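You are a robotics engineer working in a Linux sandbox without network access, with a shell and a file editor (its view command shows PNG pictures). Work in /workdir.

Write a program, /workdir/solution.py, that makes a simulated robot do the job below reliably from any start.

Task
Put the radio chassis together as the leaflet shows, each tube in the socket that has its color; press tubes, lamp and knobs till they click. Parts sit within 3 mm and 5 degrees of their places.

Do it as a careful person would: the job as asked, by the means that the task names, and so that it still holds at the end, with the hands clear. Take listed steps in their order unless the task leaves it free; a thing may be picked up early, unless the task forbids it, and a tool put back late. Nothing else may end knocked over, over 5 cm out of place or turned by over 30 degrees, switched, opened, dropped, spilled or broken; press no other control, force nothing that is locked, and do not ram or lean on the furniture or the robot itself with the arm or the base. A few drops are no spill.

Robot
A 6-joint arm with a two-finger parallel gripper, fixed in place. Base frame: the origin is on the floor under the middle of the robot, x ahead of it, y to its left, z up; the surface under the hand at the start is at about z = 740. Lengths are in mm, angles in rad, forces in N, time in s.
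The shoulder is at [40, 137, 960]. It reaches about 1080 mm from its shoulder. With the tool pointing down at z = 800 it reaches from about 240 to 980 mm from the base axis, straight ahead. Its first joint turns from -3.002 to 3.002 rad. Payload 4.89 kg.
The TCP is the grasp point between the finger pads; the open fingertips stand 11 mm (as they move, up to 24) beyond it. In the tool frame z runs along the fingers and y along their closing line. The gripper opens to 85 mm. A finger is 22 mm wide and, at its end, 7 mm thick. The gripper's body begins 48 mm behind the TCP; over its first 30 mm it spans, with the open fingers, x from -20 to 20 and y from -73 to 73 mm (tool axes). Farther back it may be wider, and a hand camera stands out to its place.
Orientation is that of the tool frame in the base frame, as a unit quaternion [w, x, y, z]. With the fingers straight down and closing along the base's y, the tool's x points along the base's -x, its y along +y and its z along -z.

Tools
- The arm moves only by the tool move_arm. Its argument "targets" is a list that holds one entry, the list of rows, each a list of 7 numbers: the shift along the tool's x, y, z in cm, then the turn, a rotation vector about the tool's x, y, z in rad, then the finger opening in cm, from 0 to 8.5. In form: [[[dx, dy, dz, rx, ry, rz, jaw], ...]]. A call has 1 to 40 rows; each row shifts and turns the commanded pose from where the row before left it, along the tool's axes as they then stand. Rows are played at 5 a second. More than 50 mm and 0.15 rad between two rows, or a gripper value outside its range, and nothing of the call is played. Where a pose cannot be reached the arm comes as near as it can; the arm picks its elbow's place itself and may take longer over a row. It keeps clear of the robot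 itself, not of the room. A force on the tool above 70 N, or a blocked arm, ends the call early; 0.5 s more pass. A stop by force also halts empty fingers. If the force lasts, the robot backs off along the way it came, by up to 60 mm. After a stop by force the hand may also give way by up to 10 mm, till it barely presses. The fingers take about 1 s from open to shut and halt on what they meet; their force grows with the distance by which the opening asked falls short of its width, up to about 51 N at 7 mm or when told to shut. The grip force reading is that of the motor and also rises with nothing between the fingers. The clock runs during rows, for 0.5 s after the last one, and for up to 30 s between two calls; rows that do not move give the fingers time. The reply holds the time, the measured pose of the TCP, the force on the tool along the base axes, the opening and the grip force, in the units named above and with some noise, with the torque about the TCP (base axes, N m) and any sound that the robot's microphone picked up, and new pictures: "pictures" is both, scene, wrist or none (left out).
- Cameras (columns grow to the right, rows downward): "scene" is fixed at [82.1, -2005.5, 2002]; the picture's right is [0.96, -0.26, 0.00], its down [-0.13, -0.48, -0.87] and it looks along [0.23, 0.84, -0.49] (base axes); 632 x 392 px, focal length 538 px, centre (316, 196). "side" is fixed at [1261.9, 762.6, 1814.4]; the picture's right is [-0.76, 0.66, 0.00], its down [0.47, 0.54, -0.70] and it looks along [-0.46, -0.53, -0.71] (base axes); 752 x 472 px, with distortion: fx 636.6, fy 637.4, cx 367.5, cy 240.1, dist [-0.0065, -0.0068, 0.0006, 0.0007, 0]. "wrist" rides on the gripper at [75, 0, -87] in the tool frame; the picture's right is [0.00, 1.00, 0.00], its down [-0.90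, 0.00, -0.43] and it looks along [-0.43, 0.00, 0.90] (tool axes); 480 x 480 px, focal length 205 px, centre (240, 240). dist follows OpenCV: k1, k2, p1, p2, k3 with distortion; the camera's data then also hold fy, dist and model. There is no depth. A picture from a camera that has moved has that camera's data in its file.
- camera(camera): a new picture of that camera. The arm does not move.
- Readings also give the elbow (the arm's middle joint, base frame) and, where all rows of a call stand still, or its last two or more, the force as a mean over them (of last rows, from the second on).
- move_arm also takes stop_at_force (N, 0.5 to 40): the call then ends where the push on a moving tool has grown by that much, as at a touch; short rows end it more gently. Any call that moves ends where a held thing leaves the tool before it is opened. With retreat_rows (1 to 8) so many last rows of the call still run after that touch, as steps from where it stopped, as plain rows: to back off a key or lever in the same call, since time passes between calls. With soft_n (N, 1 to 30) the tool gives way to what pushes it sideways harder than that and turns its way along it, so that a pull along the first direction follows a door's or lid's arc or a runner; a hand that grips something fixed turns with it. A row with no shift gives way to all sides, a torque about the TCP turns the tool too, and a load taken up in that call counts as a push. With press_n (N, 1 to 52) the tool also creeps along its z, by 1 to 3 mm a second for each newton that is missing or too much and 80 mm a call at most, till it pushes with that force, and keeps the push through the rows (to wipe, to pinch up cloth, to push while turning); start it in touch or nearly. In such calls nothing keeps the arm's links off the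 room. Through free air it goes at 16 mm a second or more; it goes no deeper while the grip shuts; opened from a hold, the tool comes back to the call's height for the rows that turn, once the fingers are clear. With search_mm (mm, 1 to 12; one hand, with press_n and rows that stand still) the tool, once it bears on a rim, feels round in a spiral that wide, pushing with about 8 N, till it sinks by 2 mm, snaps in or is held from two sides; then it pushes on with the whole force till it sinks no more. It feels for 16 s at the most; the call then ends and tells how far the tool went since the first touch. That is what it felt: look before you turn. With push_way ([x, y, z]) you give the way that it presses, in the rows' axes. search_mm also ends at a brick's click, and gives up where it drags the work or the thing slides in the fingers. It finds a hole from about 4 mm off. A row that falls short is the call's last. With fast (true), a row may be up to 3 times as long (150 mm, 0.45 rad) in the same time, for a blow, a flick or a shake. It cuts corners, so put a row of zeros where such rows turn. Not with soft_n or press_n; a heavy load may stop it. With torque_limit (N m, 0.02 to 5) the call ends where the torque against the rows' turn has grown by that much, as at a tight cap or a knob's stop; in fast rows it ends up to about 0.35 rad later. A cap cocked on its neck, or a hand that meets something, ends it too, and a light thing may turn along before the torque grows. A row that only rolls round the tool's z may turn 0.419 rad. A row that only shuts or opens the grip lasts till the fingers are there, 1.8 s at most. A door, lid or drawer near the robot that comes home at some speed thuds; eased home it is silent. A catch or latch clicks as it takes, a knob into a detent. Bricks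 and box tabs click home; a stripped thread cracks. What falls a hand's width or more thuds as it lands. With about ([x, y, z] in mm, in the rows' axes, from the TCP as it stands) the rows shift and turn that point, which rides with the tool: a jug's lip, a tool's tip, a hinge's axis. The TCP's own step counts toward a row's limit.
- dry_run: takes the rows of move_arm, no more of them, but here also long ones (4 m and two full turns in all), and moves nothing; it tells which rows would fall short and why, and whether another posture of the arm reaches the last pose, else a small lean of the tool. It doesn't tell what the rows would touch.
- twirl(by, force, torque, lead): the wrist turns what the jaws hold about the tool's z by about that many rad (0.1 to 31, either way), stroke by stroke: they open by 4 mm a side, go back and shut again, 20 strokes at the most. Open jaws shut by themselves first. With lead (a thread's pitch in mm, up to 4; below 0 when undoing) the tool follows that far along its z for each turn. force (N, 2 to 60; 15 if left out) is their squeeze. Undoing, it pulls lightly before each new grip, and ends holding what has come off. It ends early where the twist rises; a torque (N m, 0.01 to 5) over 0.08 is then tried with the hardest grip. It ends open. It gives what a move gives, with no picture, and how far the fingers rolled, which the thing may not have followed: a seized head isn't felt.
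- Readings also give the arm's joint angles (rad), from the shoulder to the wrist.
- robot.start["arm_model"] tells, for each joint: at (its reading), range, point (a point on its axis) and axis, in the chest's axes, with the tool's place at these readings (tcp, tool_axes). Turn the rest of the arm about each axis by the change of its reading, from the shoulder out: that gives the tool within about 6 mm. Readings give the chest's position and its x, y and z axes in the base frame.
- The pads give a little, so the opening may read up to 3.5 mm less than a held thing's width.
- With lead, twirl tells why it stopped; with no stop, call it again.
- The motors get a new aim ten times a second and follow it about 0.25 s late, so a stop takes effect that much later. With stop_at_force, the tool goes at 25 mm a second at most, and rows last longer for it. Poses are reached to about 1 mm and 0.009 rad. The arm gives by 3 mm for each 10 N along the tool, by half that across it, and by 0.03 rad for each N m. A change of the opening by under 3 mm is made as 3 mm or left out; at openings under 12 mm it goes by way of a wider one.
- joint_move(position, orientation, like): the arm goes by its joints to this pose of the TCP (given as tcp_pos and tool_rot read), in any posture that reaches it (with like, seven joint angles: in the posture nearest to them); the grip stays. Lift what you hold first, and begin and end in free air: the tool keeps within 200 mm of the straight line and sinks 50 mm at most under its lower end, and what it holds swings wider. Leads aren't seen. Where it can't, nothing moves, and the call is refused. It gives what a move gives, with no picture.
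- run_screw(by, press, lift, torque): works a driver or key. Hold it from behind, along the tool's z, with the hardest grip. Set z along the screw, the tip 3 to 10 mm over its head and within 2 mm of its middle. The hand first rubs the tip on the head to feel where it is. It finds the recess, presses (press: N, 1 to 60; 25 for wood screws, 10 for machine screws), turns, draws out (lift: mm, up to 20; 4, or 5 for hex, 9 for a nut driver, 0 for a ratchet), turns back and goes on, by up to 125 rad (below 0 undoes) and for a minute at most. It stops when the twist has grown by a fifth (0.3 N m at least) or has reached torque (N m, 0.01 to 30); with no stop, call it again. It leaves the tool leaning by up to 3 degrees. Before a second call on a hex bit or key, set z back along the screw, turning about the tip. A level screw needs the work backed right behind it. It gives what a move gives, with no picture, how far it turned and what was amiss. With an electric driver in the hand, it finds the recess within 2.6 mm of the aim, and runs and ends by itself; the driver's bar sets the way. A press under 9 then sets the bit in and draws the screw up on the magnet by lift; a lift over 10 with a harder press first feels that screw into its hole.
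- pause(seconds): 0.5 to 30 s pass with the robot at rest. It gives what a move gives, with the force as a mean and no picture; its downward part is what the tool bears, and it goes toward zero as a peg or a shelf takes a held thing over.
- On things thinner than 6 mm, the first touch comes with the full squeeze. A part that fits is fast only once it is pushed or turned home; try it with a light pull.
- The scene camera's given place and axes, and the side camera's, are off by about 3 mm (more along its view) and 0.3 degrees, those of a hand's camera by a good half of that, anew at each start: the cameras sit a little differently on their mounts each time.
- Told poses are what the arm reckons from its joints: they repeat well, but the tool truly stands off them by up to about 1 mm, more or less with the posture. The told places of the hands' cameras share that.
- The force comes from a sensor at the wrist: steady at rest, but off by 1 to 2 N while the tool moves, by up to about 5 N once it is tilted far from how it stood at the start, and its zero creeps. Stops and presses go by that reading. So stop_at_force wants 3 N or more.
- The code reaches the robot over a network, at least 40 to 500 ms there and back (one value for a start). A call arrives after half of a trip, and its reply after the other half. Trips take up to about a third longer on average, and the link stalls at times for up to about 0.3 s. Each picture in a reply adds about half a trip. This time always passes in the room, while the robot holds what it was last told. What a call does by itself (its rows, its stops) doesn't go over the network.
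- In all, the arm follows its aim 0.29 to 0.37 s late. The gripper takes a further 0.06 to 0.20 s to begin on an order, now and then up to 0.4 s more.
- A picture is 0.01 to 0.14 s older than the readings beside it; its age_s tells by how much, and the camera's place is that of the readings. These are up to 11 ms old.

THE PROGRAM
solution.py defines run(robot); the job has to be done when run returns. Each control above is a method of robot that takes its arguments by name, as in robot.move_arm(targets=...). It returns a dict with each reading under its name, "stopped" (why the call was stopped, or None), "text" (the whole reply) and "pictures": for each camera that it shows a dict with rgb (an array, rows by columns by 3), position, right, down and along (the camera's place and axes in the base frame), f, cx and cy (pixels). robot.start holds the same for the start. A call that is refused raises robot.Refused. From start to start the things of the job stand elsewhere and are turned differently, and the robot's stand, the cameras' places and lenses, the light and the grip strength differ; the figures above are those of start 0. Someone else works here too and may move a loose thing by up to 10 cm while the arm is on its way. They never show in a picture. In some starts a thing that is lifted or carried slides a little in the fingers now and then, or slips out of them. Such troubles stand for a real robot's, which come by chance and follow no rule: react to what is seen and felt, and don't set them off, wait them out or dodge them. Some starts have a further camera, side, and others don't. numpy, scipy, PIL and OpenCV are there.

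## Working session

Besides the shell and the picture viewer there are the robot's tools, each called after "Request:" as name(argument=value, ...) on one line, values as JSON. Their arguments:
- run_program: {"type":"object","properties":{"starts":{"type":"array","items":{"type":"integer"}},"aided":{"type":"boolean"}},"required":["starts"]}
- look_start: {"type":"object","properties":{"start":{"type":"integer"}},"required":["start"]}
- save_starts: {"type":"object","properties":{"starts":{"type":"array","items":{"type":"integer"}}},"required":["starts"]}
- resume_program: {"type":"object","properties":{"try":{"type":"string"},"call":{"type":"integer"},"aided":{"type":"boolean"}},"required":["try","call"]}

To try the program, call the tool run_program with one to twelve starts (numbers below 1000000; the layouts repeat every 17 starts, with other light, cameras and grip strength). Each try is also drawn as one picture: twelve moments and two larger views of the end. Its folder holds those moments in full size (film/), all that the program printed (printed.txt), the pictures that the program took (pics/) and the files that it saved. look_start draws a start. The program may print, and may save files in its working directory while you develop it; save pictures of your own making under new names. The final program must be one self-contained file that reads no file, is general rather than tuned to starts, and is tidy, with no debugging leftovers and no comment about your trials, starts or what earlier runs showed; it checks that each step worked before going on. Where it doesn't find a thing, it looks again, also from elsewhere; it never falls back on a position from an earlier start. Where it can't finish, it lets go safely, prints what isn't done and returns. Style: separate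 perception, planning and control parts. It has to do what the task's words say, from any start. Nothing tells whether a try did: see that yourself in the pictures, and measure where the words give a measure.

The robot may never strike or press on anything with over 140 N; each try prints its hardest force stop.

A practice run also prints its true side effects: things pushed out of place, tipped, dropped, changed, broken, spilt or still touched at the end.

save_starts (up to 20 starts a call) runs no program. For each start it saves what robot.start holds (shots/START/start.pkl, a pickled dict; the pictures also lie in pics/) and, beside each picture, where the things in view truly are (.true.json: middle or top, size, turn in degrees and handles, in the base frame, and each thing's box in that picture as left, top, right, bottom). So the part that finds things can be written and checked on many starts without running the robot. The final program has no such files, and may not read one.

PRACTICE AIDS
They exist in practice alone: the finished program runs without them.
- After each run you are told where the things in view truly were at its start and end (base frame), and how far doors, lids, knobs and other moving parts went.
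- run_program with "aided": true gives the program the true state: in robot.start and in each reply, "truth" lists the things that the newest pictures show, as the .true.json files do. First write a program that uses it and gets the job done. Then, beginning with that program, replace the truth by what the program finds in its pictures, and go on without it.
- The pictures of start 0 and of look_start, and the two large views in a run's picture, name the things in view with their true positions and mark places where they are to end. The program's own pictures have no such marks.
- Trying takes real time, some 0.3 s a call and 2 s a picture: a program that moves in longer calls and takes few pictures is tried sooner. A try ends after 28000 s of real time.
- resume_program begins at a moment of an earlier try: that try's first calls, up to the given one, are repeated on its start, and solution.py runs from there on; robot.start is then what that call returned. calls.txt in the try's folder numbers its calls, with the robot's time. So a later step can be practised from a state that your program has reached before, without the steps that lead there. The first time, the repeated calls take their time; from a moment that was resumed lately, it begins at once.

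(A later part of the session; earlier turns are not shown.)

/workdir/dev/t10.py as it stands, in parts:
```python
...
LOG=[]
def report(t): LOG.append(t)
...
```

```bash
cd /workdir && cat src/c_perception.py
```

```text
# ======================================================================================
# Perception
# ======================================================================================

BIN_LOW, BIN_SIZE, BIN_COUNT = np.array([-1.0, -1.4, -2.2]), np.array([0.04, 0.05, 0.25]), (68, 52, 15)
VOXEL = 2.5
TABLE_HEIGHT = 740.0
MIN_SUPPORT = 0.33


def read_pose(reply):
    return frame(Rotation.from_quat(np.roll(reply['tool_rot'], -1)).as_matrix(), reply['tcp_pos'])


def camera_pose(picture):
    axes = np.stack([picture['right'], picture['down'], picture['along']], 1)
    return frame(Rotation.from_matrix(axes).as_matrix(), picture['position'])


class Camera:
    """The wrist camera: its told and its true pose in the tool frame, and the colour of the light."""

    def __init__(self, start):
        tool = frame(Rotation.from_matrix(np.transpose(start['arm_model']['tool_axes'])).as_matrix(), start['tcp_pos'])
        self.told = inverse(tool) @ camera_pose(start['pictures']['wrist'])
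        self.mount = self.told.copy()
        self.table_colour = self.likeness = None

    def learn_light(self, views):
        """Takes the commonest colour for the table's, and rates every colour for each material."""
        colours = np.vstack([view.colours[:view.size[1] // 2:3, ::3].reshape(-1, 3) for view in views])
        self.table_colour = np.median(colours, 0)
        for width in (0.1, 0.06, 0.04, 0.04):
            self.table_colour = np.median(colours[length((colours - self.table_colour)[:, :2]) < width], 0)
        counts = np.bincount(self.colour_bin(colours), minlength=np.prod(BIN_COUNT)).reshape(BIN_COUNT)
        usual = ndimage.gaussian_filter(counts / len(colours), (0.8, 0.8, 1.2)).ravel() + 0.3 / counts.size
        bins = BIN_LOW + (np.indices(BIN_COUNT).reshape(3, -1).T + 0.5) * BIN_SIZE
        self.likeness = {'mirror': np.zeros(len(bins), np.float32)}
        for name, mean in COLOURS.items():
            tint = np.array(mean[:2]) - GREY
            variance = np.diag([0, 0, 0.4 ** 2])
            variance[:2, :2] = np.outer(tint, tint) * 0.22 ** 2 + np.eye(2) * (0.04 + 0.03 * mean[2] ** 2) ** 2
            density = (1 + dot((bins - mean) @ np.linalg.inv(variance), bins - mean) / 6) ** -4.5
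            self.likeness[name] = np.minimum(np.log(0.25 + 0.75 * density / density.sum() / usual), 3).astype(np.float32)

    def colour_bin(self, colours):
        index = ((colours - self.table_colour - BIN_LOW) / BIN_SIZE).astype(int)
        return np.ravel_multi_index(np.moveaxis(index, -1, 0), BIN_COUNT, mode='clip')


class View:
    """A picture of the wrist camera, with the pose of the tool that it was taken from."""

    def __init__(self, reply, camera):
        picture = reply['pictures']['wrist']
        self.camera, self.focal = camera, picture['f']
        self.centre = np.array([picture['cx'], picture['cy']]) - 0.5
        self.tool = frame((camera_pose(picture) @ inverse(camera.told))[:3, :3], reply['tcp_pos'])
        self.opening = round(reply['gripper_width'])
        self.rgb = picture['rgb']
        self.size = np.array(self.rgb.shape[1::-1])
        self.tone = np.sqrt(cv2.GaussianBlur(self.rgb.astype(np.float32), (0, 0), 0.7) / 255 + 0.02)
        logs = np.log(cv2.GaussianBlur(self.rgb.astype(np.float32), (0, 0), 0.8) + 5)
        self.colours = np.dstack([logs[..., 0] - logs[..., 1], logs[..., 2] - logs[..., 1], logs.mean(-1)])
        self.grain = np.median(length(self.tone[:, 2:] - self.tone[:, :-2])) / 2

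    @property
    def pose(self):
        return self.tool @ self.camera.mount

    def pixels(self, local):
        """The pixels of points given in the camera's frame."""
        return self.centre + self.focal * local[..., :2] / np.maximum(local[..., 2:], 1.0)

    def project(self, points):
        return self.pixels(apply(inverse(self.pose), points))

    def frames(self, pixels, border=4):
        return np.all((pixels > border) & (pixels < self.size - 1 - border), -1)

    def sees(self, points, things):
        """Which points are in the picture and hidden neither by the hand nor by (shape, pose) things."""
        eye = self.pose[:3, 3]
        seen = self.frames(self.project(points))
        start = points + 0.6 * unit(eye - points)
        step = eye - start
        local = apply(inverse(self.tool), start), rotate(inverse(self.tool), step)
        for box in hand_boxes(self.opening):
            seen &= ~box.blocks(*local, -0.7)
        for shape, pose in things:
            offset = apply(pose, shape.middle) - start
            t = np.clip(dot(offset, step) / dot(step, step), 0, 1)
            near = seen & (length(offset - t[:, None] * step) < shape.radius + 2)
            if near.any():
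                back = inverse(pose)
                seen[near] = ~shape.blocks(apply(back, start[near]), rotate(back, step[near]))
        return seen

    def likeness(self, points, material):
        """How much more like this material than like anything else the points look, as a logarithm."""
        return self.camera.likeness[material][self.camera.colour_bin(lookup(self.colours, self.project(points)[None])[0])]

    def colour_bins(self):
        """The colour bin of each pixel; -1 where the hand is in the way."""
        bins = self.camera.colour_bin(self.colours).astype(np.float32)
        for box in hand_boxes(self.opening):
            corners = apply(inverse(self.camera.mount), list(product(*zip(box.low, box.high))))
            cv2.fillConvexPoly(bins, cv2.convexHull(self.pixels(corners).astype(np.int32)), -1)
        return bins

    def find_edges(self, pixels, normals, reach):
        """The offsets along the normals of the best edges within reach, and their strengths (0..1)."""
        offsets = np.arange(-reach - 1, reach + 1.01, 1 / 3)
        line = pixels[:, None] + normals[:, None] * offsets[:, None]
        tangents = (normals[:, ::-1] * (-1, 1))[:, None]
        before, on, after = (lookup(self.tone, line + k * tangents, cv2.INTER_CUBIC) for k in (-1, 0, 1))
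        profile = (before + on + after) / 3
        slope = length(profile[:, 4:] - profile[:, :-4]) * 0.75
        peaks = (slope[:, 1:-1] >= slope[:, :-2]) & (slope[:, 1:-1] > slope[:, 2:])
        merit = peaks * slope[:, 1:-1] * np.exp(-0.5 * (offsets[3:-3] / (0.6 * reach)) ** 2)
        rows, best = np.arange(len(pixels)), merit.argmax(1) + 1
        left, peak, right = (slope[rows, best + k] for k in (-1, 0, 1))
        fraction = np.clip(0.5 * (left - right) / np.minimum(left - 2 * peak + right, -1e-9), -1, 1)
        across = np.maximum(peak - length(after - before)[rows, best + 2] / 2, 0) * merit.any(1)
        return offsets[best + 2] + fraction / 3, across ** 2 / (across ** 2 + (2.5 * self.grain + 0.004) ** 2)


def lookup(image, pixels, how=cv2.INTER_LINEAR):
    """The image's values at pixels given as an array of rows by columns by 2."""
    return cv2.remap(image, pixels.astype(np.float32), None, how)


@dataclass
class Match:
    """A pose fitted to pictures. `support` is the share of the edges in view that were found."""
    pose: np.ndarray
    support: float = 0.0
    count: int = 0


def edge_equations(view, points, tangents, pivot, reach):
    """Measures edges. Returns offsets, strengths and the offsets' slopes by body and camera motion."""
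    camera = view.pose
    local, direction = apply(inverse(camera), points), rotate(inverse(camera), tangents)
    pixels = view.pixels(local)
    along = view.pixels(local + 0.1 * direction) - pixels
    normals = unit(along)[:, ::-1] * (-1, 1)
    offsets, strengths = view.find_edges(pixels, normals, reach)
    slope = np.c_[normals, -dot(normals, local[:, :2]) / local[:, 2]] * (view.focal / local[:, 2:])
    in_base = rotate(camera, slope)
    return offsets, strengths, np.c_[in_base, np.cross(points - pivot, in_base), -slope, -np.cross(local, slope)]


def fit(shape, pose, views, others=(), reaches=(4, 3, 2, 2), freedom=(5, 5, 5, 0.3, 0.3, 0.3), axes=np.eye(3),
        calibrate=False):
    """Moves a shape till its edges lie on those in the pictures.

    `freedom` is the expected error of the pose along and about `axes`. With `calibrate` the
    camera's mount is corrected as well.
    """
    basis = np.kron(np.eye(2), axes)
    stiffness = np.zeros((12, 12))
    stiffness[:6, :6] = basis @ np.diag(1 / np.square(freedom)) @ basis.T
    stiffness[6:, 6:] = np.diag(1 / np.square([4, 4, 4, 0.01, 0.01, 0.01])) * (1 if calibrate else 1e12)
    total, outlines = np.zeros(12), []
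    for stage, reach in enumerate(reaches):
        if stage in (0, len(reaches) - 2):
            outlines = [(view, *visible_outline(shape, pose, view, others)) for view in views]
        pivot = apply(pose, shape.middle)
        equations = [edge_equations(view, apply(pose, points), rotate(pose, tangents), pivot, reach)
                     for view, points, tangents in outlines if len(points)]
        if not equations:
            return Match(pose)
        offsets, strengths, slopes = (np.concatenate(column) for column in zip(*equations))
        step = np.zeros(12)
        for width in np.geomspace(0.6 * reach, max(0.5, 0.25 * reach), 5):
            weights = strengths / (1 + ((offsets - slopes @ step) / width) ** 2) ** 2
            normal = slopes.T @ (slopes * weights[:, None]) + stiffness
            step = np.linalg.solve(normal, slopes.T @ (weights * offsets) - stiffness @ total)
        total += step
        pose = moved(turned(pose, step[3:6], pivot), step[:3])
        if calibrate:
            views[0].camera.mount = views[0].camera.mount @ frame(origin=step[6:9]) @ turn(step[9:])
    support = np.mean(strengths * np.exp(-((offsets - slopes @ step) / 0.9) ** 2))
    return Match(pose, support, len(offsets))


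def visible_outline(shape, pose, view, others):
    eye = apply(inverse(pose), view.pose[:3, 3])
    points, tangents = shape.outline(eye)
    sideways = length(np.cross(unit(eye - points), tangents)) > 0.25
    points, tangents = points[sideways], tangents[sideways]
    seen = view.sees(apply(pose, points), [(shape, pose), *others])
    return points[seen], tangents[seen]


def colour_agreement(shape, pose, views, others):
    """How well the pictures show each of a shape's materials where the pose puts it (0: by chance)."""
    pick = np.random.default_rng(0).permutation(len(shape.points))[:500]
    points, normals, colours = apply(pose, shape.points[pick]), rotate(pose, shape.normals[pick]), shape.colours[pick]
    ratings = {}
    for view in views:
        seen = dot(normals, unit(view.pose[:3, 3] - points)) > 0.35
        seen[seen] = view.sees(points[seen], [(shape, pose), *others])
        for name in set(colours[seen]):
            ratings.setdefault(name, []).extend(view.likeness(points[seen & (colours == name)], name))
    weights = [np.sqrt(len(values)) for values in ratings.values()]
    return np.average([np.mean(values) for values in ratings.values()], weights=weights) if ratings else 0.0


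class ColourVolume:
    """For each material, how much each point over the table looks like it, averaged over the views."""

    def __init__(self, views, low, high):
        self.low = np.array(low, float)
        columns, rows, levels = np.ceil((high - self.low) / VOXEL).astype(int)
        table = np.stack([views[0].camera.likeness[name] for name in COLOURS], 1)
        values = np.zeros((len(COLOURS), levels, rows, columns), np.float32)
        pictures = [(view, view.colour_bins()) for view in views]
        for level in range(levels):
            total, count = np.zeros((rows * columns, len(COLOURS)), np.float32), np.ones(rows * columns, np.float32)
            for view, bins in pictures:
                plane = (inverse(view.pose) @ frame(np.eye(3) * VOXEL, self.low + level * VOXEL * Z))[:3, [0, 1, 3]]
                lens = np.array([[view.focal, 0, view.centre[0]], [0, view.focal, view.centre[1]], [0, 0, 1]])
                seen = cv2.warpPerspective(bins, lens @ plane, (columns, rows), borderValue=-1,
                                           flags=cv2.INTER_NEAREST | cv2.WARP_INVERSE_MAP).ravel()
                depth = plane[2, 0] * np.arange(columns) + plane[2, 1] * np.arange(rows)[:, None] + plane[2, 2]
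                inside = np.flatnonzero((seen >= 0) & (depth.ravel() > 40) & (depth.ravel() < 450))
                total[inside] += table[seen[inside].astype(int)]
                count[inside] += 1
            values[:, level] = (total / count[:, None]).T.reshape(-1, rows, columns)
        self.layers, self.size = dict(zip(COLOURS, values)), (levels, rows, columns)

    def contrast(self, material, size):
        """The likeness to a material, less that of the surroundings; a rim is only a thin line."""
        layers = self.layers[material]
        if material == 'rim':
            return layers - ndimage.uniform_filter(layers, (1, 5, 5))
        return layers - ndimage.uniform_filter(np.maximum(layers, 0), (1, round(size / VOXEL), round(size / VOXEL)))

    @staticmethod
    def probes(thing, rest):
        """Points that show from above on a resting thing, with their materials and weights."""
        shape = thing.shape
        free = ~shape.blocks(shape.points + 0.5 * shape.normals, np.tile(200 * rest[2, :3], (len(shape.points), 1)))
        free &= rotate(rest, shape.normals)[:, 2] > -0.05
        probes = []
        for name in sorted(set(shape.colours[free]) & set(COLOURS)):
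            choice = np.random.default_rng(0).permutation(shape.points[free & (shape.colours == name)])
            weight = np.sqrt(len(choice)) * (2 if name == thing.colour else 1)
            probes += [(point, name, weight / len(choice[:30])) for point in apply(rest, choice[:30])]
        points, names, weights = zip(*probes)
        return np.array(points), names, np.float32(weights / np.sum(weights))

    def proposals(self, thing, heights, count, allowed):
        """The likeliest poses of a thing that rests at one of these heights and in an allowed place."""
        levels, rows, columns = self.size
        shape = thing.shape
        contrast = {name: self.contrast(name, 2 * shape.radius) for name in set(shape.colours) & set(COLOURS)}
        edge = int(shape.radius / VOXEL) + 2
        contrast = {name: np.pad(layers, ((0, 0), (edge, edge), (edge, edge))) for name, layers in contrast.items()}
        places = self.low + np.insert(np.indices((columns, rows)).T, 2, 0, -1) * VOXEL
        penalty = np.where(allowed(places), 0, -9).astype(np.float32)
        found = []
        for rest in thing.rests:
            rest = moved(rest, -apply(rest, shape.middle) * (1, 1, 0) - apply(rest, shape.cloud)[:, 2].min() * Z)
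            points, names, weights = self.probes(thing, rest)
            turns = thing.symmetry if abs(rest[2, 2]) > 0.999 else 1
            headings = spread(0, 2 * np.pi / turns, max(0.07, 9 / shape.radius)) if turns else [0.0]
            for heading, height in product(headings, heights):
                cells = np.round((apply(about(Z, heading), points) + (height - self.low[2]) * Z) / VOXEL).astype(int)
                score = penalty.copy()
                for (x, y, z), name, weight in zip(cells + (edge, edge, 0), names, weights):
                    score += weight * contrast[name][np.clip(z, 0, levels - 1), y:y + rows, x:x + columns]
                for _ in range(4):
                    _, best, _, (x, y) = cv2.minMaxLoc(score)
                    found.append((best, shift(*places[y, x, :2], height) @ about(Z, heading) @ rest))
                    cv2.circle(score, (x, y), 7, -9, -1)
        kept = []
        for _, pose in sorted(found, key=lambda entry: -entry[0]):
            close = [other for other in kept if length(apply(other, shape.middle) - apply(pose, shape.middle)) < 15]
            if len(close) < 4 and all(length(rotation_vector(inverse(other) @ thing.spun_like(pose, other))) > 0.5
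                                      or abs(other[2, 3] - pose[2, 3]) > 5 for other in close):
                kept.append(pose)
                if len(kept) == count:
                    break
        return kept


class Scene:
    """Where the chassis, the trays and the parts are, as far as the pictures have shown."""

    def __init__(self, start):
        self.camera = Camera(start)
        self.floor = TABLE_HEIGHT
        self.chassis = Thing('chassis', chassis_shape(), 'blue', tilts(0))
        self.trays = [Thing('tube tray', tube_tray_shape(), 'dark wood', tilts(0)),
                      Thing('parts tray', parts_tray_shape(), 'wood', tilts(0))]
        self.parts = kit()
        self.steps = leaflet()
        self.seats = sum(self.steps, [])

    def things(self, *without):
        return [thing for thing in (self.chassis, *self.trays, *self.parts)
                if thing.pose is not None and thing not in without]

    def bodies(self, *without):
        return [(thing.shape, thing.pose) for thing in self.things(*without)]

    def loose_parts(self):
        return [part for part in self.parts if all(seat.part is not part for seat in self.seats)]

    def seat_pose(self, seat):
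        return self.chassis.pose @ shift(*seat.place)

    def volume(self, views, middle, reach, height=110):
        corner = np.array([*np.broadcast_to(reach, 2), 0])
        middle = np.array([*middle[:2], self.floor])
        return ColourVolume(views, middle - corner, middle + corner + height * Z)

    @staticmethod
    def nearest_views(views, point, count):
        views = [view for view in views if view.sees(point[None], [])[0]]
        return sorted(views, key=lambda view: length(view.pose[:3, 3] - point))[:count]

    def overlaps(self, thing, pose):
        """Whether a thing in this pose would lie in the table, in the chassis or in another part."""
        points = apply(pose, thing.shape.points[::3] - 2 * thing.shape.normals[::3])
        inside = np.zeros(len(points), bool)
        for other in self.things(thing, *self.trays):
            if length(other.middle - points[0]) < other.shape.radius + 2 * thing.shape.radius:
                inside |= other.shape.blocks(apply(inverse(other.pose), points), 0 * points + 0.01)
                if other.name == thing.name and length(other.middle - apply(pose, thing.shape.middle)) < 15:
                    return True
        return points[:, 2].min() < self.floor - 3 or inside.mean() > 0.15

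    def rate(self, thing, match, views):
        """The worth of a match by its edges and colours; 0 if it isn't to be believed."""
        if match.count < 25 or match.support < MIN_SUPPORT:
            return 0.0
        colour = colour_agreement(thing.shape, match.pose, views, self.bodies(thing))
        needed = -0.5 if thing.colour == 'rim' else 0.1
        return match.support + 0.1 * colour if colour > needed else 0.0

    def find_fixture(self, thing, volume, views, allowed, count=6):
        """Looks for the chassis or a tray, which stand flat on the table."""
        matches = [fit(thing.shape, pose, self.nearest_views(views, pose[:3, 3], 6), self.bodies(thing),
                       (9, 7, 5, 4, 3, 2, 2), (9, 9, 1.5, 1e-4, 1e-4, 0.06))
                   for pose in volume.proposals(thing, [self.floor], count, allowed)]
        best = max(matches, key=lambda match: match.support)
        report(f'  {thing.name} {[round(m.support, 2) for m in matches]}')  # dev
        if best.support > 0.25:
            thing.pose = best.pose
        return thing.pose is not None

    def calibrate(self, views):
        """Corrects the camera's mount so that the chassis looks right from all sides."""
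        views = self.nearest_views(views, self.chassis.middle, 14)
        match = fit(self.chassis.shape, self.chassis.pose, views, self.bodies(self.chassis), (7, 6, 5, 4, 3, 2, 2),
                    (5, 5, 5, 1e-4, 1e-4, 0.05), calibrate=True)
        self.chassis.pose, self.floor = match.pose, match.pose[2, 3]

    def find_part(self, part, volume, views, heights, allowed):
        """Looks for a part that rests at one of these heights over the table."""
        best, part.pose = 0.0, None
        found = None
        for pose in volume.proposals(part, self.floor + np.array(heights), 14, allowed):
            near = self.nearest_views(views, apply(pose, part.shape.middle), 5)
            match = fit(part.shape, pose, near, self.bodies(), (10, 7, 5, 3, 2, 2), (6, 6, 6, 0.25, 0.25, 0.25))
            worth = self.rate(part, match, near)
            if worth > best and not self.overlaps(part, match.pose):
                best, found = worth, match.pose
        part.pose = found
        report(f'  found {part.name} {best:.2f} {describe(part)}')  # dev
        return found is not None and self.track(part, self.nearest_views(views, part.middle, 6))

    def track(self, part, views, error=1.5):
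        """Corrects a part's pose from fresh pictures. False if it isn't where it was."""
        others = self.bodies(part)
        angle = 2 * error / part.shape.radius
        match = fit(part.shape, part.pose, views, others, (5, 3, 2, 2), (error,) * 3 + (angle,) * 3)
        lean = angle_between(match.pose[:3, 2], UP)
        if lean < 0.04 + 0.9 / part.shape.radius:
            upright = turned(match.pose, unit(np.cross(match.pose[:3, 2], UP)) * lean, apply(match.pose, part.shape.middle))
            level = fit(part.shape, upright, views, others, (2, 2), (1, 1, 1, 1e-4, 1e-4, angle))
            match = level if level.support > match.support - 0.03 else match
        believed = self.rate(part, match, views) > 0
        report(f'  track {part.name} {believed} {match.support:.2f} n{match.count} {change(part, part.pose, match.pose)}')  # dev
        if believed:
            part.pose = match.pose
        return believed

    def track_chassis(self, view):
        """Corrects the chassis's pose, and that of the parts on it, from a fresh picture."""
        seated = [seat.part for seat in self.seats if seat.part]
        for reaches, error in (((3, 2, 2), 0.7), ((16, 12, 8, 5, 3, 2, 2), 10)):
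            match = fit(self.chassis.shape, self.chassis.pose, [view], self.bodies(self.chassis), reaches,
                        (error, error, 0.4, 1e-4, 1e-4, error / 150))
            report(f'  chassis {match.support:.2f} n{match.count} {change(self.chassis, self.chassis.pose, match.pose)}')  # dev
            if match.support > MIN_SUPPORT:
                for part in seated:
                    part.pose = match.pose @ inverse(self.chassis.pose) @ part.pose
                self.chassis.pose = match.pose
                return True
        return False

    def track_held(self, part, grip, view):
        """The tool's pose in the held part's frame as the picture shows it; None if it can't be told."""
        pose = view.tool @ inverse(grip)
        others, axes = self.bodies(part), view.tool[:3, :3]
        pivot = apply(view.tool, (0, 0, 8))
        match = fit(part.shape, pose, [view], others, (4, 3, 2, 2), (0.5, 0.4, 0.5, 0.006, 0.012, 0.006), axes)
        for slide, twist in ((0, 0), (4, 0), (9, 0), (0, 0.15), (0, -0.15), (4, 0.3), (4, -0.3)):
            start = moved(turned(pose, twist * axes[:, 1], pivot), -slide * UP)
            slid = fit(part.shape, start, [view], others, (10, 7, 5, 3, 2, 2), (5, 0.5, 5, 0.02, 0.2, 0.02), axes)
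            match = slid if slid.support > match.support + 0.07 else match
        report(f'  held {part.name} {match.support:.2f} n{match.count} {change(part, pose, match.pose, view.tool)}')  # dev
        return inverse(match.pose) @ view.tool if match.support > 0.3 else None

    def turn_dot_up(self, can, views):
        """Makes the can's pose point to its end with the dot. False if neither end is in view."""
        votes = []
        for sign, z in ((1, 60.5), (-1, -0.5)):
            spot = apply(can.pose, circle(1.5, 1) + z * Z)
            for view in views:
                if sign * dot(can.pose[:3, 2], unit(view.pose[:3, 3] - spot[0])) > 0.3 and view.sees(spot, self.bodies(can)).all():
                    around = apply(can.pose, circle(8.5, 4) + z * Z)
                    colours = [np.median(lookup(view.colours, view.project(p)[None])[0], 0) for p in (spot, around)]
                    votes.append(sign * (length((colours[0] - colours[1]) * (1, 1, 0.5)) - 0.22))
        report(f'  dot votes {np.round(votes, 2)}')  # dev
        if sum(votes) < 0:
            can.pose = can.pose @ shift(z=60) @ about(Y, np.pi)
        return abs(sum(votes)) > 0.1
```

```bash
cd /workdir && cat src/d_planning.py src/z_dev.py dev/lib.py dev/t10.py dev/sv.py
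```

```text
# ======================================================================================
# Planning
# ======================================================================================

BACK_OFF = 45.0
ROOM = 12.0
CARRY_HEIGHT = 105.0
REGRASP_COST = 1.5


class Kinematics:
    """The arm's joint angles in closed form, in the posture that it starts in."""

    def __init__(self, start):
        model = start['arm_model']
        points, axes = np.array(model['point']), np.array(model['axis'])
        self.base = points[0] + start['chest position']
        self.upper, self.fore = (length(np.cross(points[b] - points[a], axes[1])) for a, b in ((1, 3), (3, 4)))
        self.side = dot(points[5] - points[0], axes[1])
        self.wrist = abs(dot(points[6] - points[5], axes[5]))
        self.hand = dot(model['tcp'] - points[5], axes[6])

    def solve(self, tools):
        """Returns the angles (turret, pitch, swing, roll) that make up the tools' orientations,
        the elbow's bend, and points along the wrist and the forearm."""
        x, z = tools[..., :3, 0], tools[..., :3, 2]
        centre = tools[..., :3, 3] - self.hand * z - self.base
        turret = (np.arctan2(centre[..., 1], centre[..., 0])
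                  - np.arcsin(np.clip(self.side / length(centre[..., :2]), -1, 1)))
        ahead = np.stack([np.cos(turret), np.sin(turret), 0 * turret], -1)
        left = np.cross(UP, ahead)
        link = unit(np.cross(z, left))
        angles = np.stack([turret, np.arctan2(-link[..., 2], dot(link, ahead)), np.arcsin(np.clip(dot(z, left), -1, 1)),
                           np.arctan2(dot(np.cross(x, link), z), -dot(link, x))], -1)
        corner = centre - self.wrist * link
        out, up = dot(corner, ahead), corner[..., 2]
        bend = np.arccos(np.clip((out ** 2 + up ** 2 - self.upper ** 2 - self.fore ** 2) / (2 * self.upper * self.fore), -1, 1))
        lift = np.arctan2(out, up) - np.arctan2(self.fore * np.sin(bend), self.upper + self.fore * np.cos(bend))
        elbow = self.upper * (np.sin(lift)[..., None] * ahead + np.cos(lift)[..., None] * UP)
        end = corner - self.side * left
        links = [(centre + 100 * z, centre - 25 * z), (centre, corner - 25 * link), (corner, end - 25 * left),
                 (end, (end + elbow) / 2)]
        return angles, bend, self.base + np.stack([a + t * (b - a) for a, b in links for t in np.linspace(0, 1, 6)], -2)

    def strain(self, tools):
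        """A cost of each pose for the arm; infinite where it can't be reached."""
        angles, bend, _ = self.solve(tools)
        reached = (bend > 0.2) & (bend < 2.7) & np.all(np.abs(angles) < (2.0, 1.5, 1.3, 2.95), -1)
        return np.where(reached, 3 * np.maximum(0.55 - bend, 0) + 0.01 * angles[..., 3] ** 2, np.inf)

    def between(self, start, goal):
        """Poses along a straight line that start and end gently, with the wrist turning within its range."""
        angles = self.solve(np.array([start, goal]))[0]
        size = max(length(goal[:3, 3] - start[:3, 3]) / 30, np.abs(angles[1] - angles[0]).sum() / 0.095)
        t = (1 - np.cos(np.linspace(0, np.pi, int(size) + 3)[1:, None])) / 2
        turret, pitch, swing, roll = (angles[0] + t * (angles[1] - angles[0])).T
        rotation = about(Z, turret) @ about(Y, pitch) @ about(X, swing) @ DOWN @ about(Z, roll)
        return moved(rotation, start[:3, 3] + t * (goal[:3, 3] - start[:3, 3]))


class Obstacles:
    """The table, the leaflet behind the chassis and the things in the scene, less those left out."""

    def __init__(self, scene, kinematics, *without):
        self.kinematics, self.floor = kinematics, scene.floor
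        clouds = [apply(thing.pose, thing.shape.cloud) for thing in scene.things(*without)]
        self.points = np.vstack([[[0, 0, scene.floor + 9]], *clouds])
        self.points = self.points[self.points[:, 2] > scene.floor + 2]
        self.tree = cKDTree(self.points)
        self.leaflet = scene.chassis.pose[0, 3] + 110 if scene.chassis.pose is not None else np.inf

    def over_planes(self, points):
        height = points[..., 2] - self.floor
        return np.minimum(height, 0.87 * (self.leaflet - points[..., 0]) + 0.5 * height)

    def gap(self, points, limit):
        return np.minimum(self.tree.query(points, distance_upper_bound=limit)[0], self.over_planes(points))

    def clearance(self, tools, opening, load=None):
        """How far the hand, the arm and a load (points in the tool frame) stay from everything, up to ROOM."""
        boxes = hand_boxes(round(opening)) + ATTACHMENTS
        low, high = np.array([box.low for box in boxes]), np.array([box.high for box in boxes])
        corners = np.vstack([list(product(*zip(a, b))) for a, b in zip(low, high)])
        hand = apply(tools, corners)
        gaps = np.minimum(self.over_planes(hand).min(-1), ROOM)
        gaps = np.minimum(gaps, (self.gap(self.kinematics.solve(tools)[2], 52 + ROOM).min(-1) - 52))
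        if load is not None:
            gaps = np.minimum(gaps, self.gap(apply(tools, load), ROOM).min(-1))
        near = self.points[np.all((self.points > hand.min((0, 1)) - ROOM) & (self.points < hand.max((0, 1)) + ROOM), 1)]
        for k in np.flatnonzero(gaps > 0):
            local = (near - tools[k, :3, 3]) @ tools[k, :3, :3]
            local = local[(local[:, 2] < high[0, 2] + ROOM) & (np.abs(local[:, 1]) < high[:, 1].max() + ROOM)]
            local = local[(np.abs(local[:, 0]) < 20 + ROOM) | (local[:, 2] < ROOM - 78)][:, None]
            if len(local):
                outside = np.maximum(np.maximum(low - local, local - high), 0)
                gaps[k] = min(gaps[k], np.sqrt(dot(outside, outside).min()))
        return gaps


@dataclass
class Stance:
    """A pose of the tool on a part, and the opening with which the fingers come or go."""
    cost: float
    tool: np.ndarray = None
    opening: float = 0.0


@dataclass
class Transfer:
    """One move of a part: to its seat, or to a rest on the table from which it can be taken better."""
    cost: float
    grasp: Grasp
    pick: Stance
    place: Stance
    target: np.ndarray
    seat: Seat = None


def backed_off(tool, distance=BACK_OFF):
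    return tool @ shift(z=-distance)


class Planner:
    """Chooses grasps, viewpoints and routes that are within reach and clear of everything known."""

    def __init__(self, scene, start):
        self.scene, self.kinematics = scene, Kinematics(start)

    def obstacles(self, *without):
        return Obstacles(self.scene, self.kinematics, *without)

    @staticmethod
    def spins(part, pose):
        """The poses in which the part is the same; for a round one, one of them has y level."""
        if part.symmetry:
            return pose @ about(Z, np.arange(part.symmetry) * 2 * np.pi / part.symmetry)
        return pose @ about(Z, np.arctan2(pose[2, 1], pose[2, 0] + 1e-9) + np.arange(24) * np.pi / 12)

    def stance(self, tools, width, obstacles, lift, plays):
        """The best of these poses for taking or leaving a part. `plays` pairs spare openings with costs."""
        lean = np.arccos(np.clip(-tools[:, 2, 2], -1, 1))
        costs = 0.25 * lean ** 2 + 3 * tools[:, 2, 1] ** 2 * (np.abs(tools[:, 2, 1]) > 0.55)
        costs = costs + np.maximum.reduce([self.kinematics.strain(poses) for poses in
                                           (tools, backed_off(tools), moved(tools, lift * UP))])
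        best = Stance(np.inf)
        for k in np.argsort(costs):
            if costs[k] >= best.cost or lean[k] > 1.45:
                continue
            shut = obstacles.clearance(tools[k:k + 1], width)[0]
            if shut > 1.2:
                shut = min(shut, obstacles.clearance(moved(tools[k], np.outer([10, 25, lift], UP)), width).min())
            for play, drawback in plays if shut > 1.2 else ():
                opening = min(width + play, FULL_OPENING)
                gap = min(shut, obstacles.clearance(backed_off(tools[k], np.array([0, 12, 28, BACK_OFF])), opening).min())
                cost = costs[k] + drawback + 1.5 * max(1 - gap / 6, 0) ** 2 + 0.1 * (1 - gap / ROOM)
                if gap > 1.2 and cost < best.cost:
                    best = Stance(cost, tools[k], opening)
                if gap >= shut:
                    break
        return best

    def transfers(self, part, pose, target, seat, obstacles, bound=np.inf):
        """Ways to move a part from a pose to a target, the best first; worse ones may be left out."""
        sources, targets = self.spins(part, pose), self.spins(part, target)
        found = []
        for grasp in sorted(part.grasps, key=lambda grasp: grasp.cost):
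            cost = grasp.cost if seat else 0.4 * grasp.cost
            if cost >= bound:
                break
            pick = self.stance(sources @ grasp.tool, grasp.width, obstacles, 35, ((16, 0), (10, 0.2), (6, 0.6)))
            if cost + pick.cost >= bound:
                continue
            place = self.stance(targets @ grasp.tool, grasp.width, obstacles, seat.depth + 14 if seat else 35, ((7, 0),))
            if cost + pick.cost + place.cost < bound:
                found.append(Transfer(cost + pick.cost + place.cost, grasp, pick, place, target, seat))
                bound = min(bound, found[-1].cost + 0.05)
        return sorted(found, key=lambda transfer: transfer.cost)

    def staging_spot(self, obstacles):
        """The roomiest place on the table between the trays and the chassis."""
        corners = np.array([thing.pose[:3, 3] for thing in (self.scene.chassis, *self.scene.trays) if thing.pose is not None])
        spots = np.random.default_rng(0).dirichlet(np.ones(len(corners)), 300) @ corners
        spot = spots[np.argmax(obstacles.tree.query(spots)[0])]
        return np.array([*spot[:2], self.scene.floor])

    def staging_poses(self, part, obstacles):
        """Poses on the free table: upright, or resting as now but turned."""
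        spot = self.staging_spot(obstacles)
        rests = [about(Z, heading) for heading in ([0.0] if not part.symmetry else np.arange(4) * np.pi / 2 / part.symmetry)]
        if part.shape.radius > 50 or part.name == 'lamp':
            rests = []
        if part.pose[2, 2] < 0.7:
            lying = min(part.rests[1:] or part.rests, key=lambda rest: abs(rest[2, 2] - part.pose[2, 2]))
            rests += [about(Z, heading) @ lying for heading in np.arange(6) * np.pi / 3]
        return [moved(rest, spot - apply(rest, part.shape.middle) * (1, 1, 0) - apply(rest, part.shape.cloud)[:, 2].min() * UP)
                for rest in rests]

    def next_transfer(self, part, seat):
        """The next move on the cheapest way of a part to its seat, or None."""
        obstacles, goal = self.obstacles(part), self.scene.seat_pose(seat)
        best = next(iter(self.transfers(part, part.pose, goal, seat, obstacles)), None)
        for rest in self.staging_poses(part, obstacles):
            bound = (best.cost if best else np.inf) - REGRASP_COST
            second = self.transfers(part, rest, goal, seat, obstacles, bound)
            first = second and self.transfers(part, part.pose, rest, None, obstacles, bound - second[0].cost)
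            if first:
                best = first[0]
                best.cost += second[0].cost + REGRASP_COST
        return best

    def viewpoint(self, point, heading, slant, distance=210):
        """A free pose of the tool, as near as can be to one whose camera looks at the point that way."""
        changes = np.array(list(product((0, 0.4, -0.4, 0.9, -0.9, 1.5, -1.5, 2.3, -2.3, 3.1), (0, 0.15, 0.3, 0.5), (0, 25, 55, 100))))
        headings, slants, distances = (changes + (heading, slant, distance)).T
        tools = about(Z, headings) @ about(Y, 0.3 - slants) @ DOWN
        sight = rotate(about(Z, headings) @ about(Y, -slants), -UP)
        tools = moved(tools, point - distances[:, None] * sight - rotate(tools, self.scene.camera.mount[:3, 3]))
        costs = self.kinematics.strain(tools) + np.abs(changes) @ (1, 2, 0.01)
        obstacles = self.obstacles()
        for k in np.argsort(costs)[:np.isfinite(costs).sum()]:
            if tools[k, 2, 3] > self.scene.floor + CARRY_HEIGHT + 15 and obstacles.clearance(tools[k:k + 1], FULL_OPENING)[0] >= ROOM:
                return tools[k]
        return None

    def raised(self, tool, height):
        """The pose brought up to this height, and drawn toward the robot as far as the arm's reach demands."""
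        inward = unit((self.kinematics.base - tool[:3, 3]) * (1, 1, 0))
        poses = moved(tool, max(height - tool[2, 3], 0) * UP + np.outer(np.arange(0, 200, 8), inward))
        return poses[np.argmax(np.isfinite(self.kinematics.strain(poses)))]

    def route(self, start, goal, opening, held=None, grip=None):
        """Poses from start to goal that pass over everything, or None."""
        obstacles = self.obstacles(held)
        load = apply(inverse(grip), held.shape.cloud[::3]) if held else None
        lowest = np.vstack([[[0, 0, 25]], load]) if held else np.array([[0, 0, 25]])
        hang = max(-rotate(pose, lowest)[:, 2].min() for pose in (start, goal))
        short = length(goal[:3, 3] - start[:3, 3]) < 60
        for height in self.scene.floor + hang + np.arange(30 if short else CARRY_HEIGHT, 300, 15):
            first, last = self.raised(start, height), self.raised(goal, height)
            legs = [self.kinematics.between(a, b) for a, b in ((start, first), (first, last), (last, goal))]
            if not all(np.isfinite(self.kinematics.strain(leg[:-1])).all() for leg in legs[1:]):
                continue
            gaps = [obstacles.clearance(leg, opening, load).min() for leg in legs]
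            if gaps[1] >= ROOM - 2 and min(gaps) > 0.5:
                return np.concatenate([leg for leg in legs if not np.allclose(leg[0], leg[-1], atol=1e-5)] or legs[-1:])
        return None


def report(text): print(text, flush=True)
def describe(part):
    if part.pose is None: return 'none'
    z = part.pose[:3, 2]
    return f'{np.round(part.middle, 1)} tilt {np.degrees(angle_between(z, UP)):.1f} az {np.degrees(np.arctan2(z[1], z[0])):.0f} yaw {np.degrees(np.arctan2(part.pose[1, 0], part.pose[0, 0])):.1f}'
def change(part, a, b, axes=np.eye(4)):
    R = axes[:3, :3]; b = part.spun_like(b, a)
    return f'foot {np.round((b[:3, 3] - a[:3, 3]) @ R, 1)} deg {np.round(np.degrees(rotation_vector(b @ inverse(a)) @ R), 1)}'
np.set_printoptions(suppress=True, linewidth=170, precision=2)
import glob,sys,pickle,time
sys.path.insert(0,'/workdir/dev')
for f in sorted(glob.glob('/workdir/src/[a-z]_*.py')): exec(compile(open(f).read(),f,'exec'))
from sv import load,sheet
np.set_printoptions(suppress=True,linewidth=170,precision=2)
STARTS=[102,103,104,122]+list(range(106,119))
def views_of(s):
    d=load(s); st=dict(d['start']); 
    w=dict(d['shots'][0]['pictures']['wrist']); T=frame(np.transpose(st['arm_model']['tool_axes']),st['tcp_pos'])@frame([[0,-0.9025,-0.4307],[1,0,0],[0,-0.4307,0.9025]],[75,0,-87.4])
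    w.update(right=T[:3,0],down=T[:3,1],along=T[:3,2],position=T[:3,3]); st['pictures']={'wrist':w}
    cam=Camera(st); return d,cam,[View(r,cam) for r in d['shots']]
def overlay(view,things,sc=3,crop=None,others=(),gain=1.4):
    im=cv2.resize(np.clip(view.rgb*gain,0,255).astype(np.uint8),None,fx=sc,fy=sc,interpolation=cv2.INTER_CUBIC)
    for i,(sh,T) in enumerate(things):
        P,_=visible_outline(sh,T,view,list(things[:i])+list(things[i+1:])+list(others))
        for u,v in (view.project(apply(T,P))+.5)*sc-.5: cv2.circle(im,(int(round(u)),int(round(v))),1 if sc>3 else 0,(0,255,255),-1)
    if crop is not None:
        im=cv2.copyMakeBorder(im,*[300*sc]*4,cv2.BORDER_CONSTANT); l,t,r,b=[int((c+300)*sc) for c in crop]; im=im[t:b,l:r]
    return im
def closeups(views,things,c,n=4,half=55,px=260,others=()):
    vs=sorted([v for v in views if v.sees(c[None],[])[0] and v.frames(v.project(c),25)],key=lambda v:length(v.pose[:3,3]-c))[:n]; out=[]
    for v in vs:
        u=v.project(c); h=int(min(200,half*205/apply(inverse(v.pose),c)[2])); u=u.astype(int)
        out.append(cv2.resize(overlay(v,things,4,(u[0]-h,u[1]-h,u[0]+h,u[1]+h),others),(px,px),interpolation=cv2.INTER_AREA))
    return out+[np.zeros((px,px,3),np.uint8)]*(n-len(out))
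from lib import *
L=pickle.load(open('labels.pkl','rb')); OUT={}
LOG=[]
def report(t): LOG.append(t)
for s in STARTS[int(sys.argv[1])::2][:int(sys.argv[2])]:
    t=time.time(); d,cam,V=views_of(s); LOG.clear()
    st=dict(d['start']); st['pictures']={'wrist':dict(right=cam.told[:3,0],down=cam.told[:3,1],along=cam.told[:3,2],position=[0,0,0])}
    sc=Scene(st); sc.camera=cam; cam.learn_light(V[:18])
    vol=sc.volume(V[:18],(730,-80),(350,680))
    sc.find_fixture(sc.chassis,vol,V[:18],lambda p:p[...,0]>0); sc.calibrate(V)
    vol=sc.volume(V,(730,-80),(350,680))
    def allowed(p):
        q=apply(inverse(sc.chassis.pose),p); return (q[...,0]<110)&((np.abs(q[...,0])>95)|(np.abs(q[...,1])>155))
    def off(p):
        return allowed(p)&np.all([length(p-x.pose[:3,3])>190 for x in sc.things()],0)
    for tr in sc.trays: sc.find_fixture(tr,vol,V,off,8)
    txt=[l for l in LOG]+['%.1f,%.0f'%(length(a.pose[:3,3]-L[s][k][:3,3]),np.degrees(length(rotation_vector(inverse(a.pose)@L[s][k])))) for a,k in zip(sc.things(),('chassis','t1','t2'))]; txt=txt[3:]
    for p in sc.parts:
        ok=sc.find_part(p,vol,V,(18,) if p.name=='dial plate' else (0,6),allowed)
        if not ok: txt.append(p.name+' MISSING'); continue
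        if p.name=='coil can' and p.pose[2,2]<.7: txt.append(f'dot {sc.turn_dot_up(p,V)} {LOG[-1][12:]}')
        e=min((length(np.array(x['centre'])-p.middle),abs(np.degrees(angle_between(p.pose[:3,2],UP))-x['tilt'])) for x in d['truth'] if x['name'].split()[-1] in p.name and (x['name'].split()[0] in p.name or p.name in('shield','lamp','speaker','capacitor')))
        if (e[0]>2.5 or e[1]>3) and not(p.name=='small knob' and e[0]>20): txt.append(f'{p.name} {e[0]:.1f} {e[1]:.1f}')
    print(s,'%.0f'%(time.time()-t),' | '.join(txt),flush=True)
    OUT[s]=(st,cam.mount,sc.floor,[x.pose for x in (sc.chassis,*sc.trays,*sc.parts)])
pickle.dump(OUT,open(f'scenes{sys.argv[1]}.pkl','wb'))
import pickle,cv2,glob,numpy as np
def load(start):
    f=sorted(glob.glob(f'/workdir/runs/*_start{start}/survey.pkl'))[-1]
    d=pickle.load(open(f,'rb'))
    for s in d['shots']:
        w=s['pictures']['wrist']; w['rgb']=cv2.imdecode(w['rgb'],1)
    return d
def sheet(ims,cols,path='/workdir/v.png',gamma=0.8):
    h,w=ims[0].shape[:2]; n=-(-len(ims)//cols)*cols
    ims=list(ims)+[ims[0]*0]*(n-len(ims))
    im=np.vstack([np.hstack(ims[i:i+cols]) for i in range(0,n,cols)])
    cv2.imwrite(path,(255*(im[...,::-1]/255.)**gamma).astype(np.uint8))
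```

```bash
cd /workdir && cat solution.py && ls runs && ls runs/006_start20 && ls start0/pics
```

```text
import numpy as np, pickle, time
from scipy.spatial.transform import Rotation as Rot
DOWN = np.diag([-1.0, 1.0, -1.0])
def rz(a): return Rot.from_rotvec([0,0,a]).as_matrix()
def ry(a): return Rot.from_rotvec([0,a,0]).as_matrix()
def rx(a): return Rot.from_rotvec([a,0,0]).as_matrix()
def qmat(q): return Rot.from_quat([q[1],q[2],q[3],q[0]]).as_matrix()
def mquat(R):
    q=Rot.from_matrix(R).as_quat(); return [float(q[3]),float(q[0]),float(q[1]),float(q[2])]
class Arm:
    def __init__(s,robot):
        s.r=robot; s.last=robot.start; s.p=np.array(s.last['tcp_pos'],float); s.R=qmat(s.last['tool_rot']); s.jaw=85.
        s.shots=[]
    def sync(s):
        s.p=np.array(s.last['tcp_pos'],float); s.R=qmat(s.last['tool_rot'])
    def rows(s,p,R,jaw,step=45.,turn=0.14):
        p=np.array(p,float)
        rv=Rot.from_matrix(s.R.T@R).as_rotvec()
        n=max(1,int(np.ceil(max(np.linalg.norm(p-s.p)/step,np.linalg.norm(rv)/turn))))
        out=[];Rc=s.R.copy()
        for i in range(n):
            d=Rc.T@(p-s.p)/n/10
            out.append([*map(float,d),*map(float,rv/n),jaw/10])
            Rc=Rc@Rot.from_rotvec(rv/n).as_matrix()
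        return out
    def go(s,p=None,R=None,jaw=None,step=45.,turn=0.14,hold=0,pic=None,**kw):
        p=s.p if p is None else np.array(p,float); R=s.R if R is None else R; jaw=s.jaw if jaw is None else jaw
        rows=s.rows(p,R,jaw,step,turn)+[[0,0,0,0,0,0,jaw/10]]*hold
        while rows:
            a=dict(kw)
            if pic and len(rows)<=40: a['pictures']=pic
            s.last=s.r.move_arm(targets=[rows[:40]],**a); rows=rows[40:]
            if s.last['stopped'] or 'out of reach' in s.last['text']: break
        s.p,s.R,s.jaw=p,R,jaw
        if s.last['stopped'] or 'out of reach' in s.last['text']:
            print('STOP',s.last['stopped'],'out of reach' in s.last['text']); s.sync()
        if pic: s.shots.append(dict(s.last))
        return s.last
    def look(s,target,dist,yaw=0.,elev=np.pi/2,pic='wrist',jaw=None):
        """camera looks at target from dist, view direction has heading yaw, and depression elev"""
        R=rz(yaw)@ry(-(np.pi/2-elev-0.4452))@DOWN
        al=R@np.array([-0.4307,0,0.9025])
        c=np.array(target)-dist*al
        p=c-R@np.array([75,0,-87.])
        while p[2]<868 or c[2]<905:
            c=c-al*2; p=p-al*2
        return s.go(p,R,jaw,hold=2,pic=pic)
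def show(tag,r,ref=None):
    p=np.array(r['tcp_pos']); extra=[l for l in r['text'].split('\n') if l.split(':')[0] not in('t','tcp_pos','tool_rot','contact_force','moment','gripper_width','gripper_force','joint angles','elbow','chest position','chest axes',"joints allow a turn about the tool's z of",'mean force')]
    print(tag,r['t'],np.round(p-(ref if ref is not None else 0),1),'F',r.get('mean force',r['contact_force']),'M',r['moment'],'w',r['gripper_width'],r['gripper_force'],extra)
def exact(a,p,R,jaw=None,n=2,pic=None):
    r=a.go(p,R,jaw,hold=1)
    for i in range(n):
        e=np.array(p)-r['tcp_pos']; Re=R@qmat(r['tool_rot']).T
        print('   err',np.round(e,2),np.round(Rot.from_matrix(Re).as_rotvec(),4))
        if i<n-1: r=a.go(a.p+e,Re@a.R,hold=1)
    if pic: r=a.go(pic=pic)
    return r
def chas(x,y,z=0): return np.array([804.14,-169.48,740])+rz(-0.0061)@np.array([x,y,z])
import cv2
def run(robot):
    a=Arm(robot); truth={}
    def note(r):
        t=r.get('truth') or []
        if isinstance(t,dict): t=t.get('things',[])
        for x in t: truth[(x['name'],tuple(x['centre']))]=x
    note(robot.start)
    a.go([a.p[0],a.p[1],max(a.p[2],1000)])
    for k,(rad,n) in enumerate(((555,5),(735,6),(900,7))):
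        for ang in np.radians(np.linspace(-48,38,n))[::1 if k%2 else -1]:
            note(a.go([rad*np.cos(ang),rad*np.sin(ang),945],rz(ang)@DOWN,85,pic='wrist'))
    c=[np.array(k[1]) for k in truth if k[0]=='radio chassis'][0]; c[2]=785
    c=c+[-25,0,0]
    for yaw,elev,d in ((0,1.25,230),(1.2,1.2,230),(0,.95,250),(-1.2,1.2,230),(-.3,1.5,230)):
        if c[0]>850 and elev>1.1: elev-=.15
        note(a.look(c,d,yaw,elev))
    for s in a.shots:
        s['pictures']={'wrist':dict(s['pictures']['wrist'])}
        w=s['pictures']['wrist']; w['rgb']=cv2.imencode('.png',w['rgb'])[1]; s.pop('truth',None)
    st={k:v for k,v in robot.start.items() if k!='pictures'}
    pickle.dump(dict(shots=a.shots,truth=list(truth.values()),start=st),open('survey.pkl','wb'))
    print(len(truth))
002_start0
003_start0
005_start20
006_start20
007_start20
007_start5
008_start102
009_start103
009_start104
009_start106
009_start107
009_start108
009_start109
009_start110
009_start122
010_start111
010_start112
010_start113
010_start114
010_start115
010_start116
010_start117
010_start118
calls.txt
film
film.png
pics
printed.txt
shots.pkl
solution.py
000_scene.json
000_scene.png
000_side.json
000_side.png
000_wrist.json
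000_wrist.png
```

View /workdir/start0/pics/000_side.png

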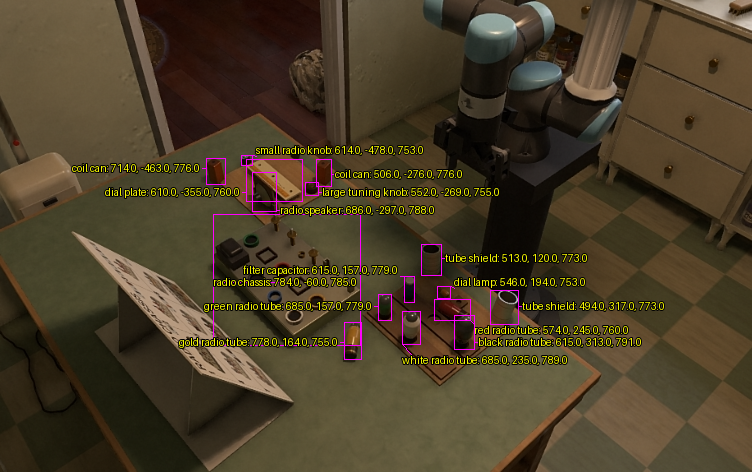

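```bash
cd /workdir/dev && python - <<'E'
s=open('t10.py').read()
s=s.replace("def report(t): LOG.append(t)","import lib; lib.report=LOG.append")
open('t10.py','w').write(s)
E
export OMP_NUM_THREADS=1; (python t10.py 0 9 > o0.txt 2>&1 &) ; python t10.py 1 9 > o1.txt 2>&1; sleep 30; cat o0.txt o1.txt
```

```text
102 27 0.0,0 | 4.8,0 | 0.1,0
104 25 0.1,0 | 0.0,0 | 42.2,0 | green tube MISSING
106 24 0.1,0 | 0.1,0 | 0.1,0
108 26 0.2,0 | 0.6,0 | 0.4,0 | lamp MISSING
110 26 0.0,0 | 3.6,0 | 0.2,0 | dot False [-0.22  0.21]
112 26 0.0,0 | 0.1,0 | 0.5,0 | white tube MISSING
114 26 0.1,0 | 0.3,0 | 0.2,180
116 25 0.1,0 | 0.2,0 | 9.3,0 | dot False [] | lamp 4.1 12.6
118 24 0.1,0 | 45.2,0 | 0.0,0 | white tube 874.2 34.1 | lamp 0.6 17.7
103 26 0.0,0 | 0.1,0 | 0.2,180 | dot True [0.22 0.22 0.21]
122 25 0.0,0 | 4.0,0 | 0.1,0 | dot True [-0.22  0.21  0.21]
107 25 0.5,0 | 4.3,0 | 0.7,0 | dot True [0.22 0.22 0.22 0.22 0.22] | black tube 7.0 17.5 | shield 0.9 3.5
109 26 0.1,0 | 5.2,0 | 0.2,0
111 27 0.1,0 | 4.0,0 | 0.2,0
113 25 0.0,0 | 5.1,0 | 1.1,0 | dot True [0.21 0.22 0.22] | white tube 8.7 2.2 | small knob 1.7 5.7
115 24 0.1,0 | 5.1,0 | 0.2,0 | dot True [0.22 0.22 0.22] | lamp 0.8 3.5
117 25 0.1,0 | 0.1,0 | 0.1,0 | dot True [0.22]
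```

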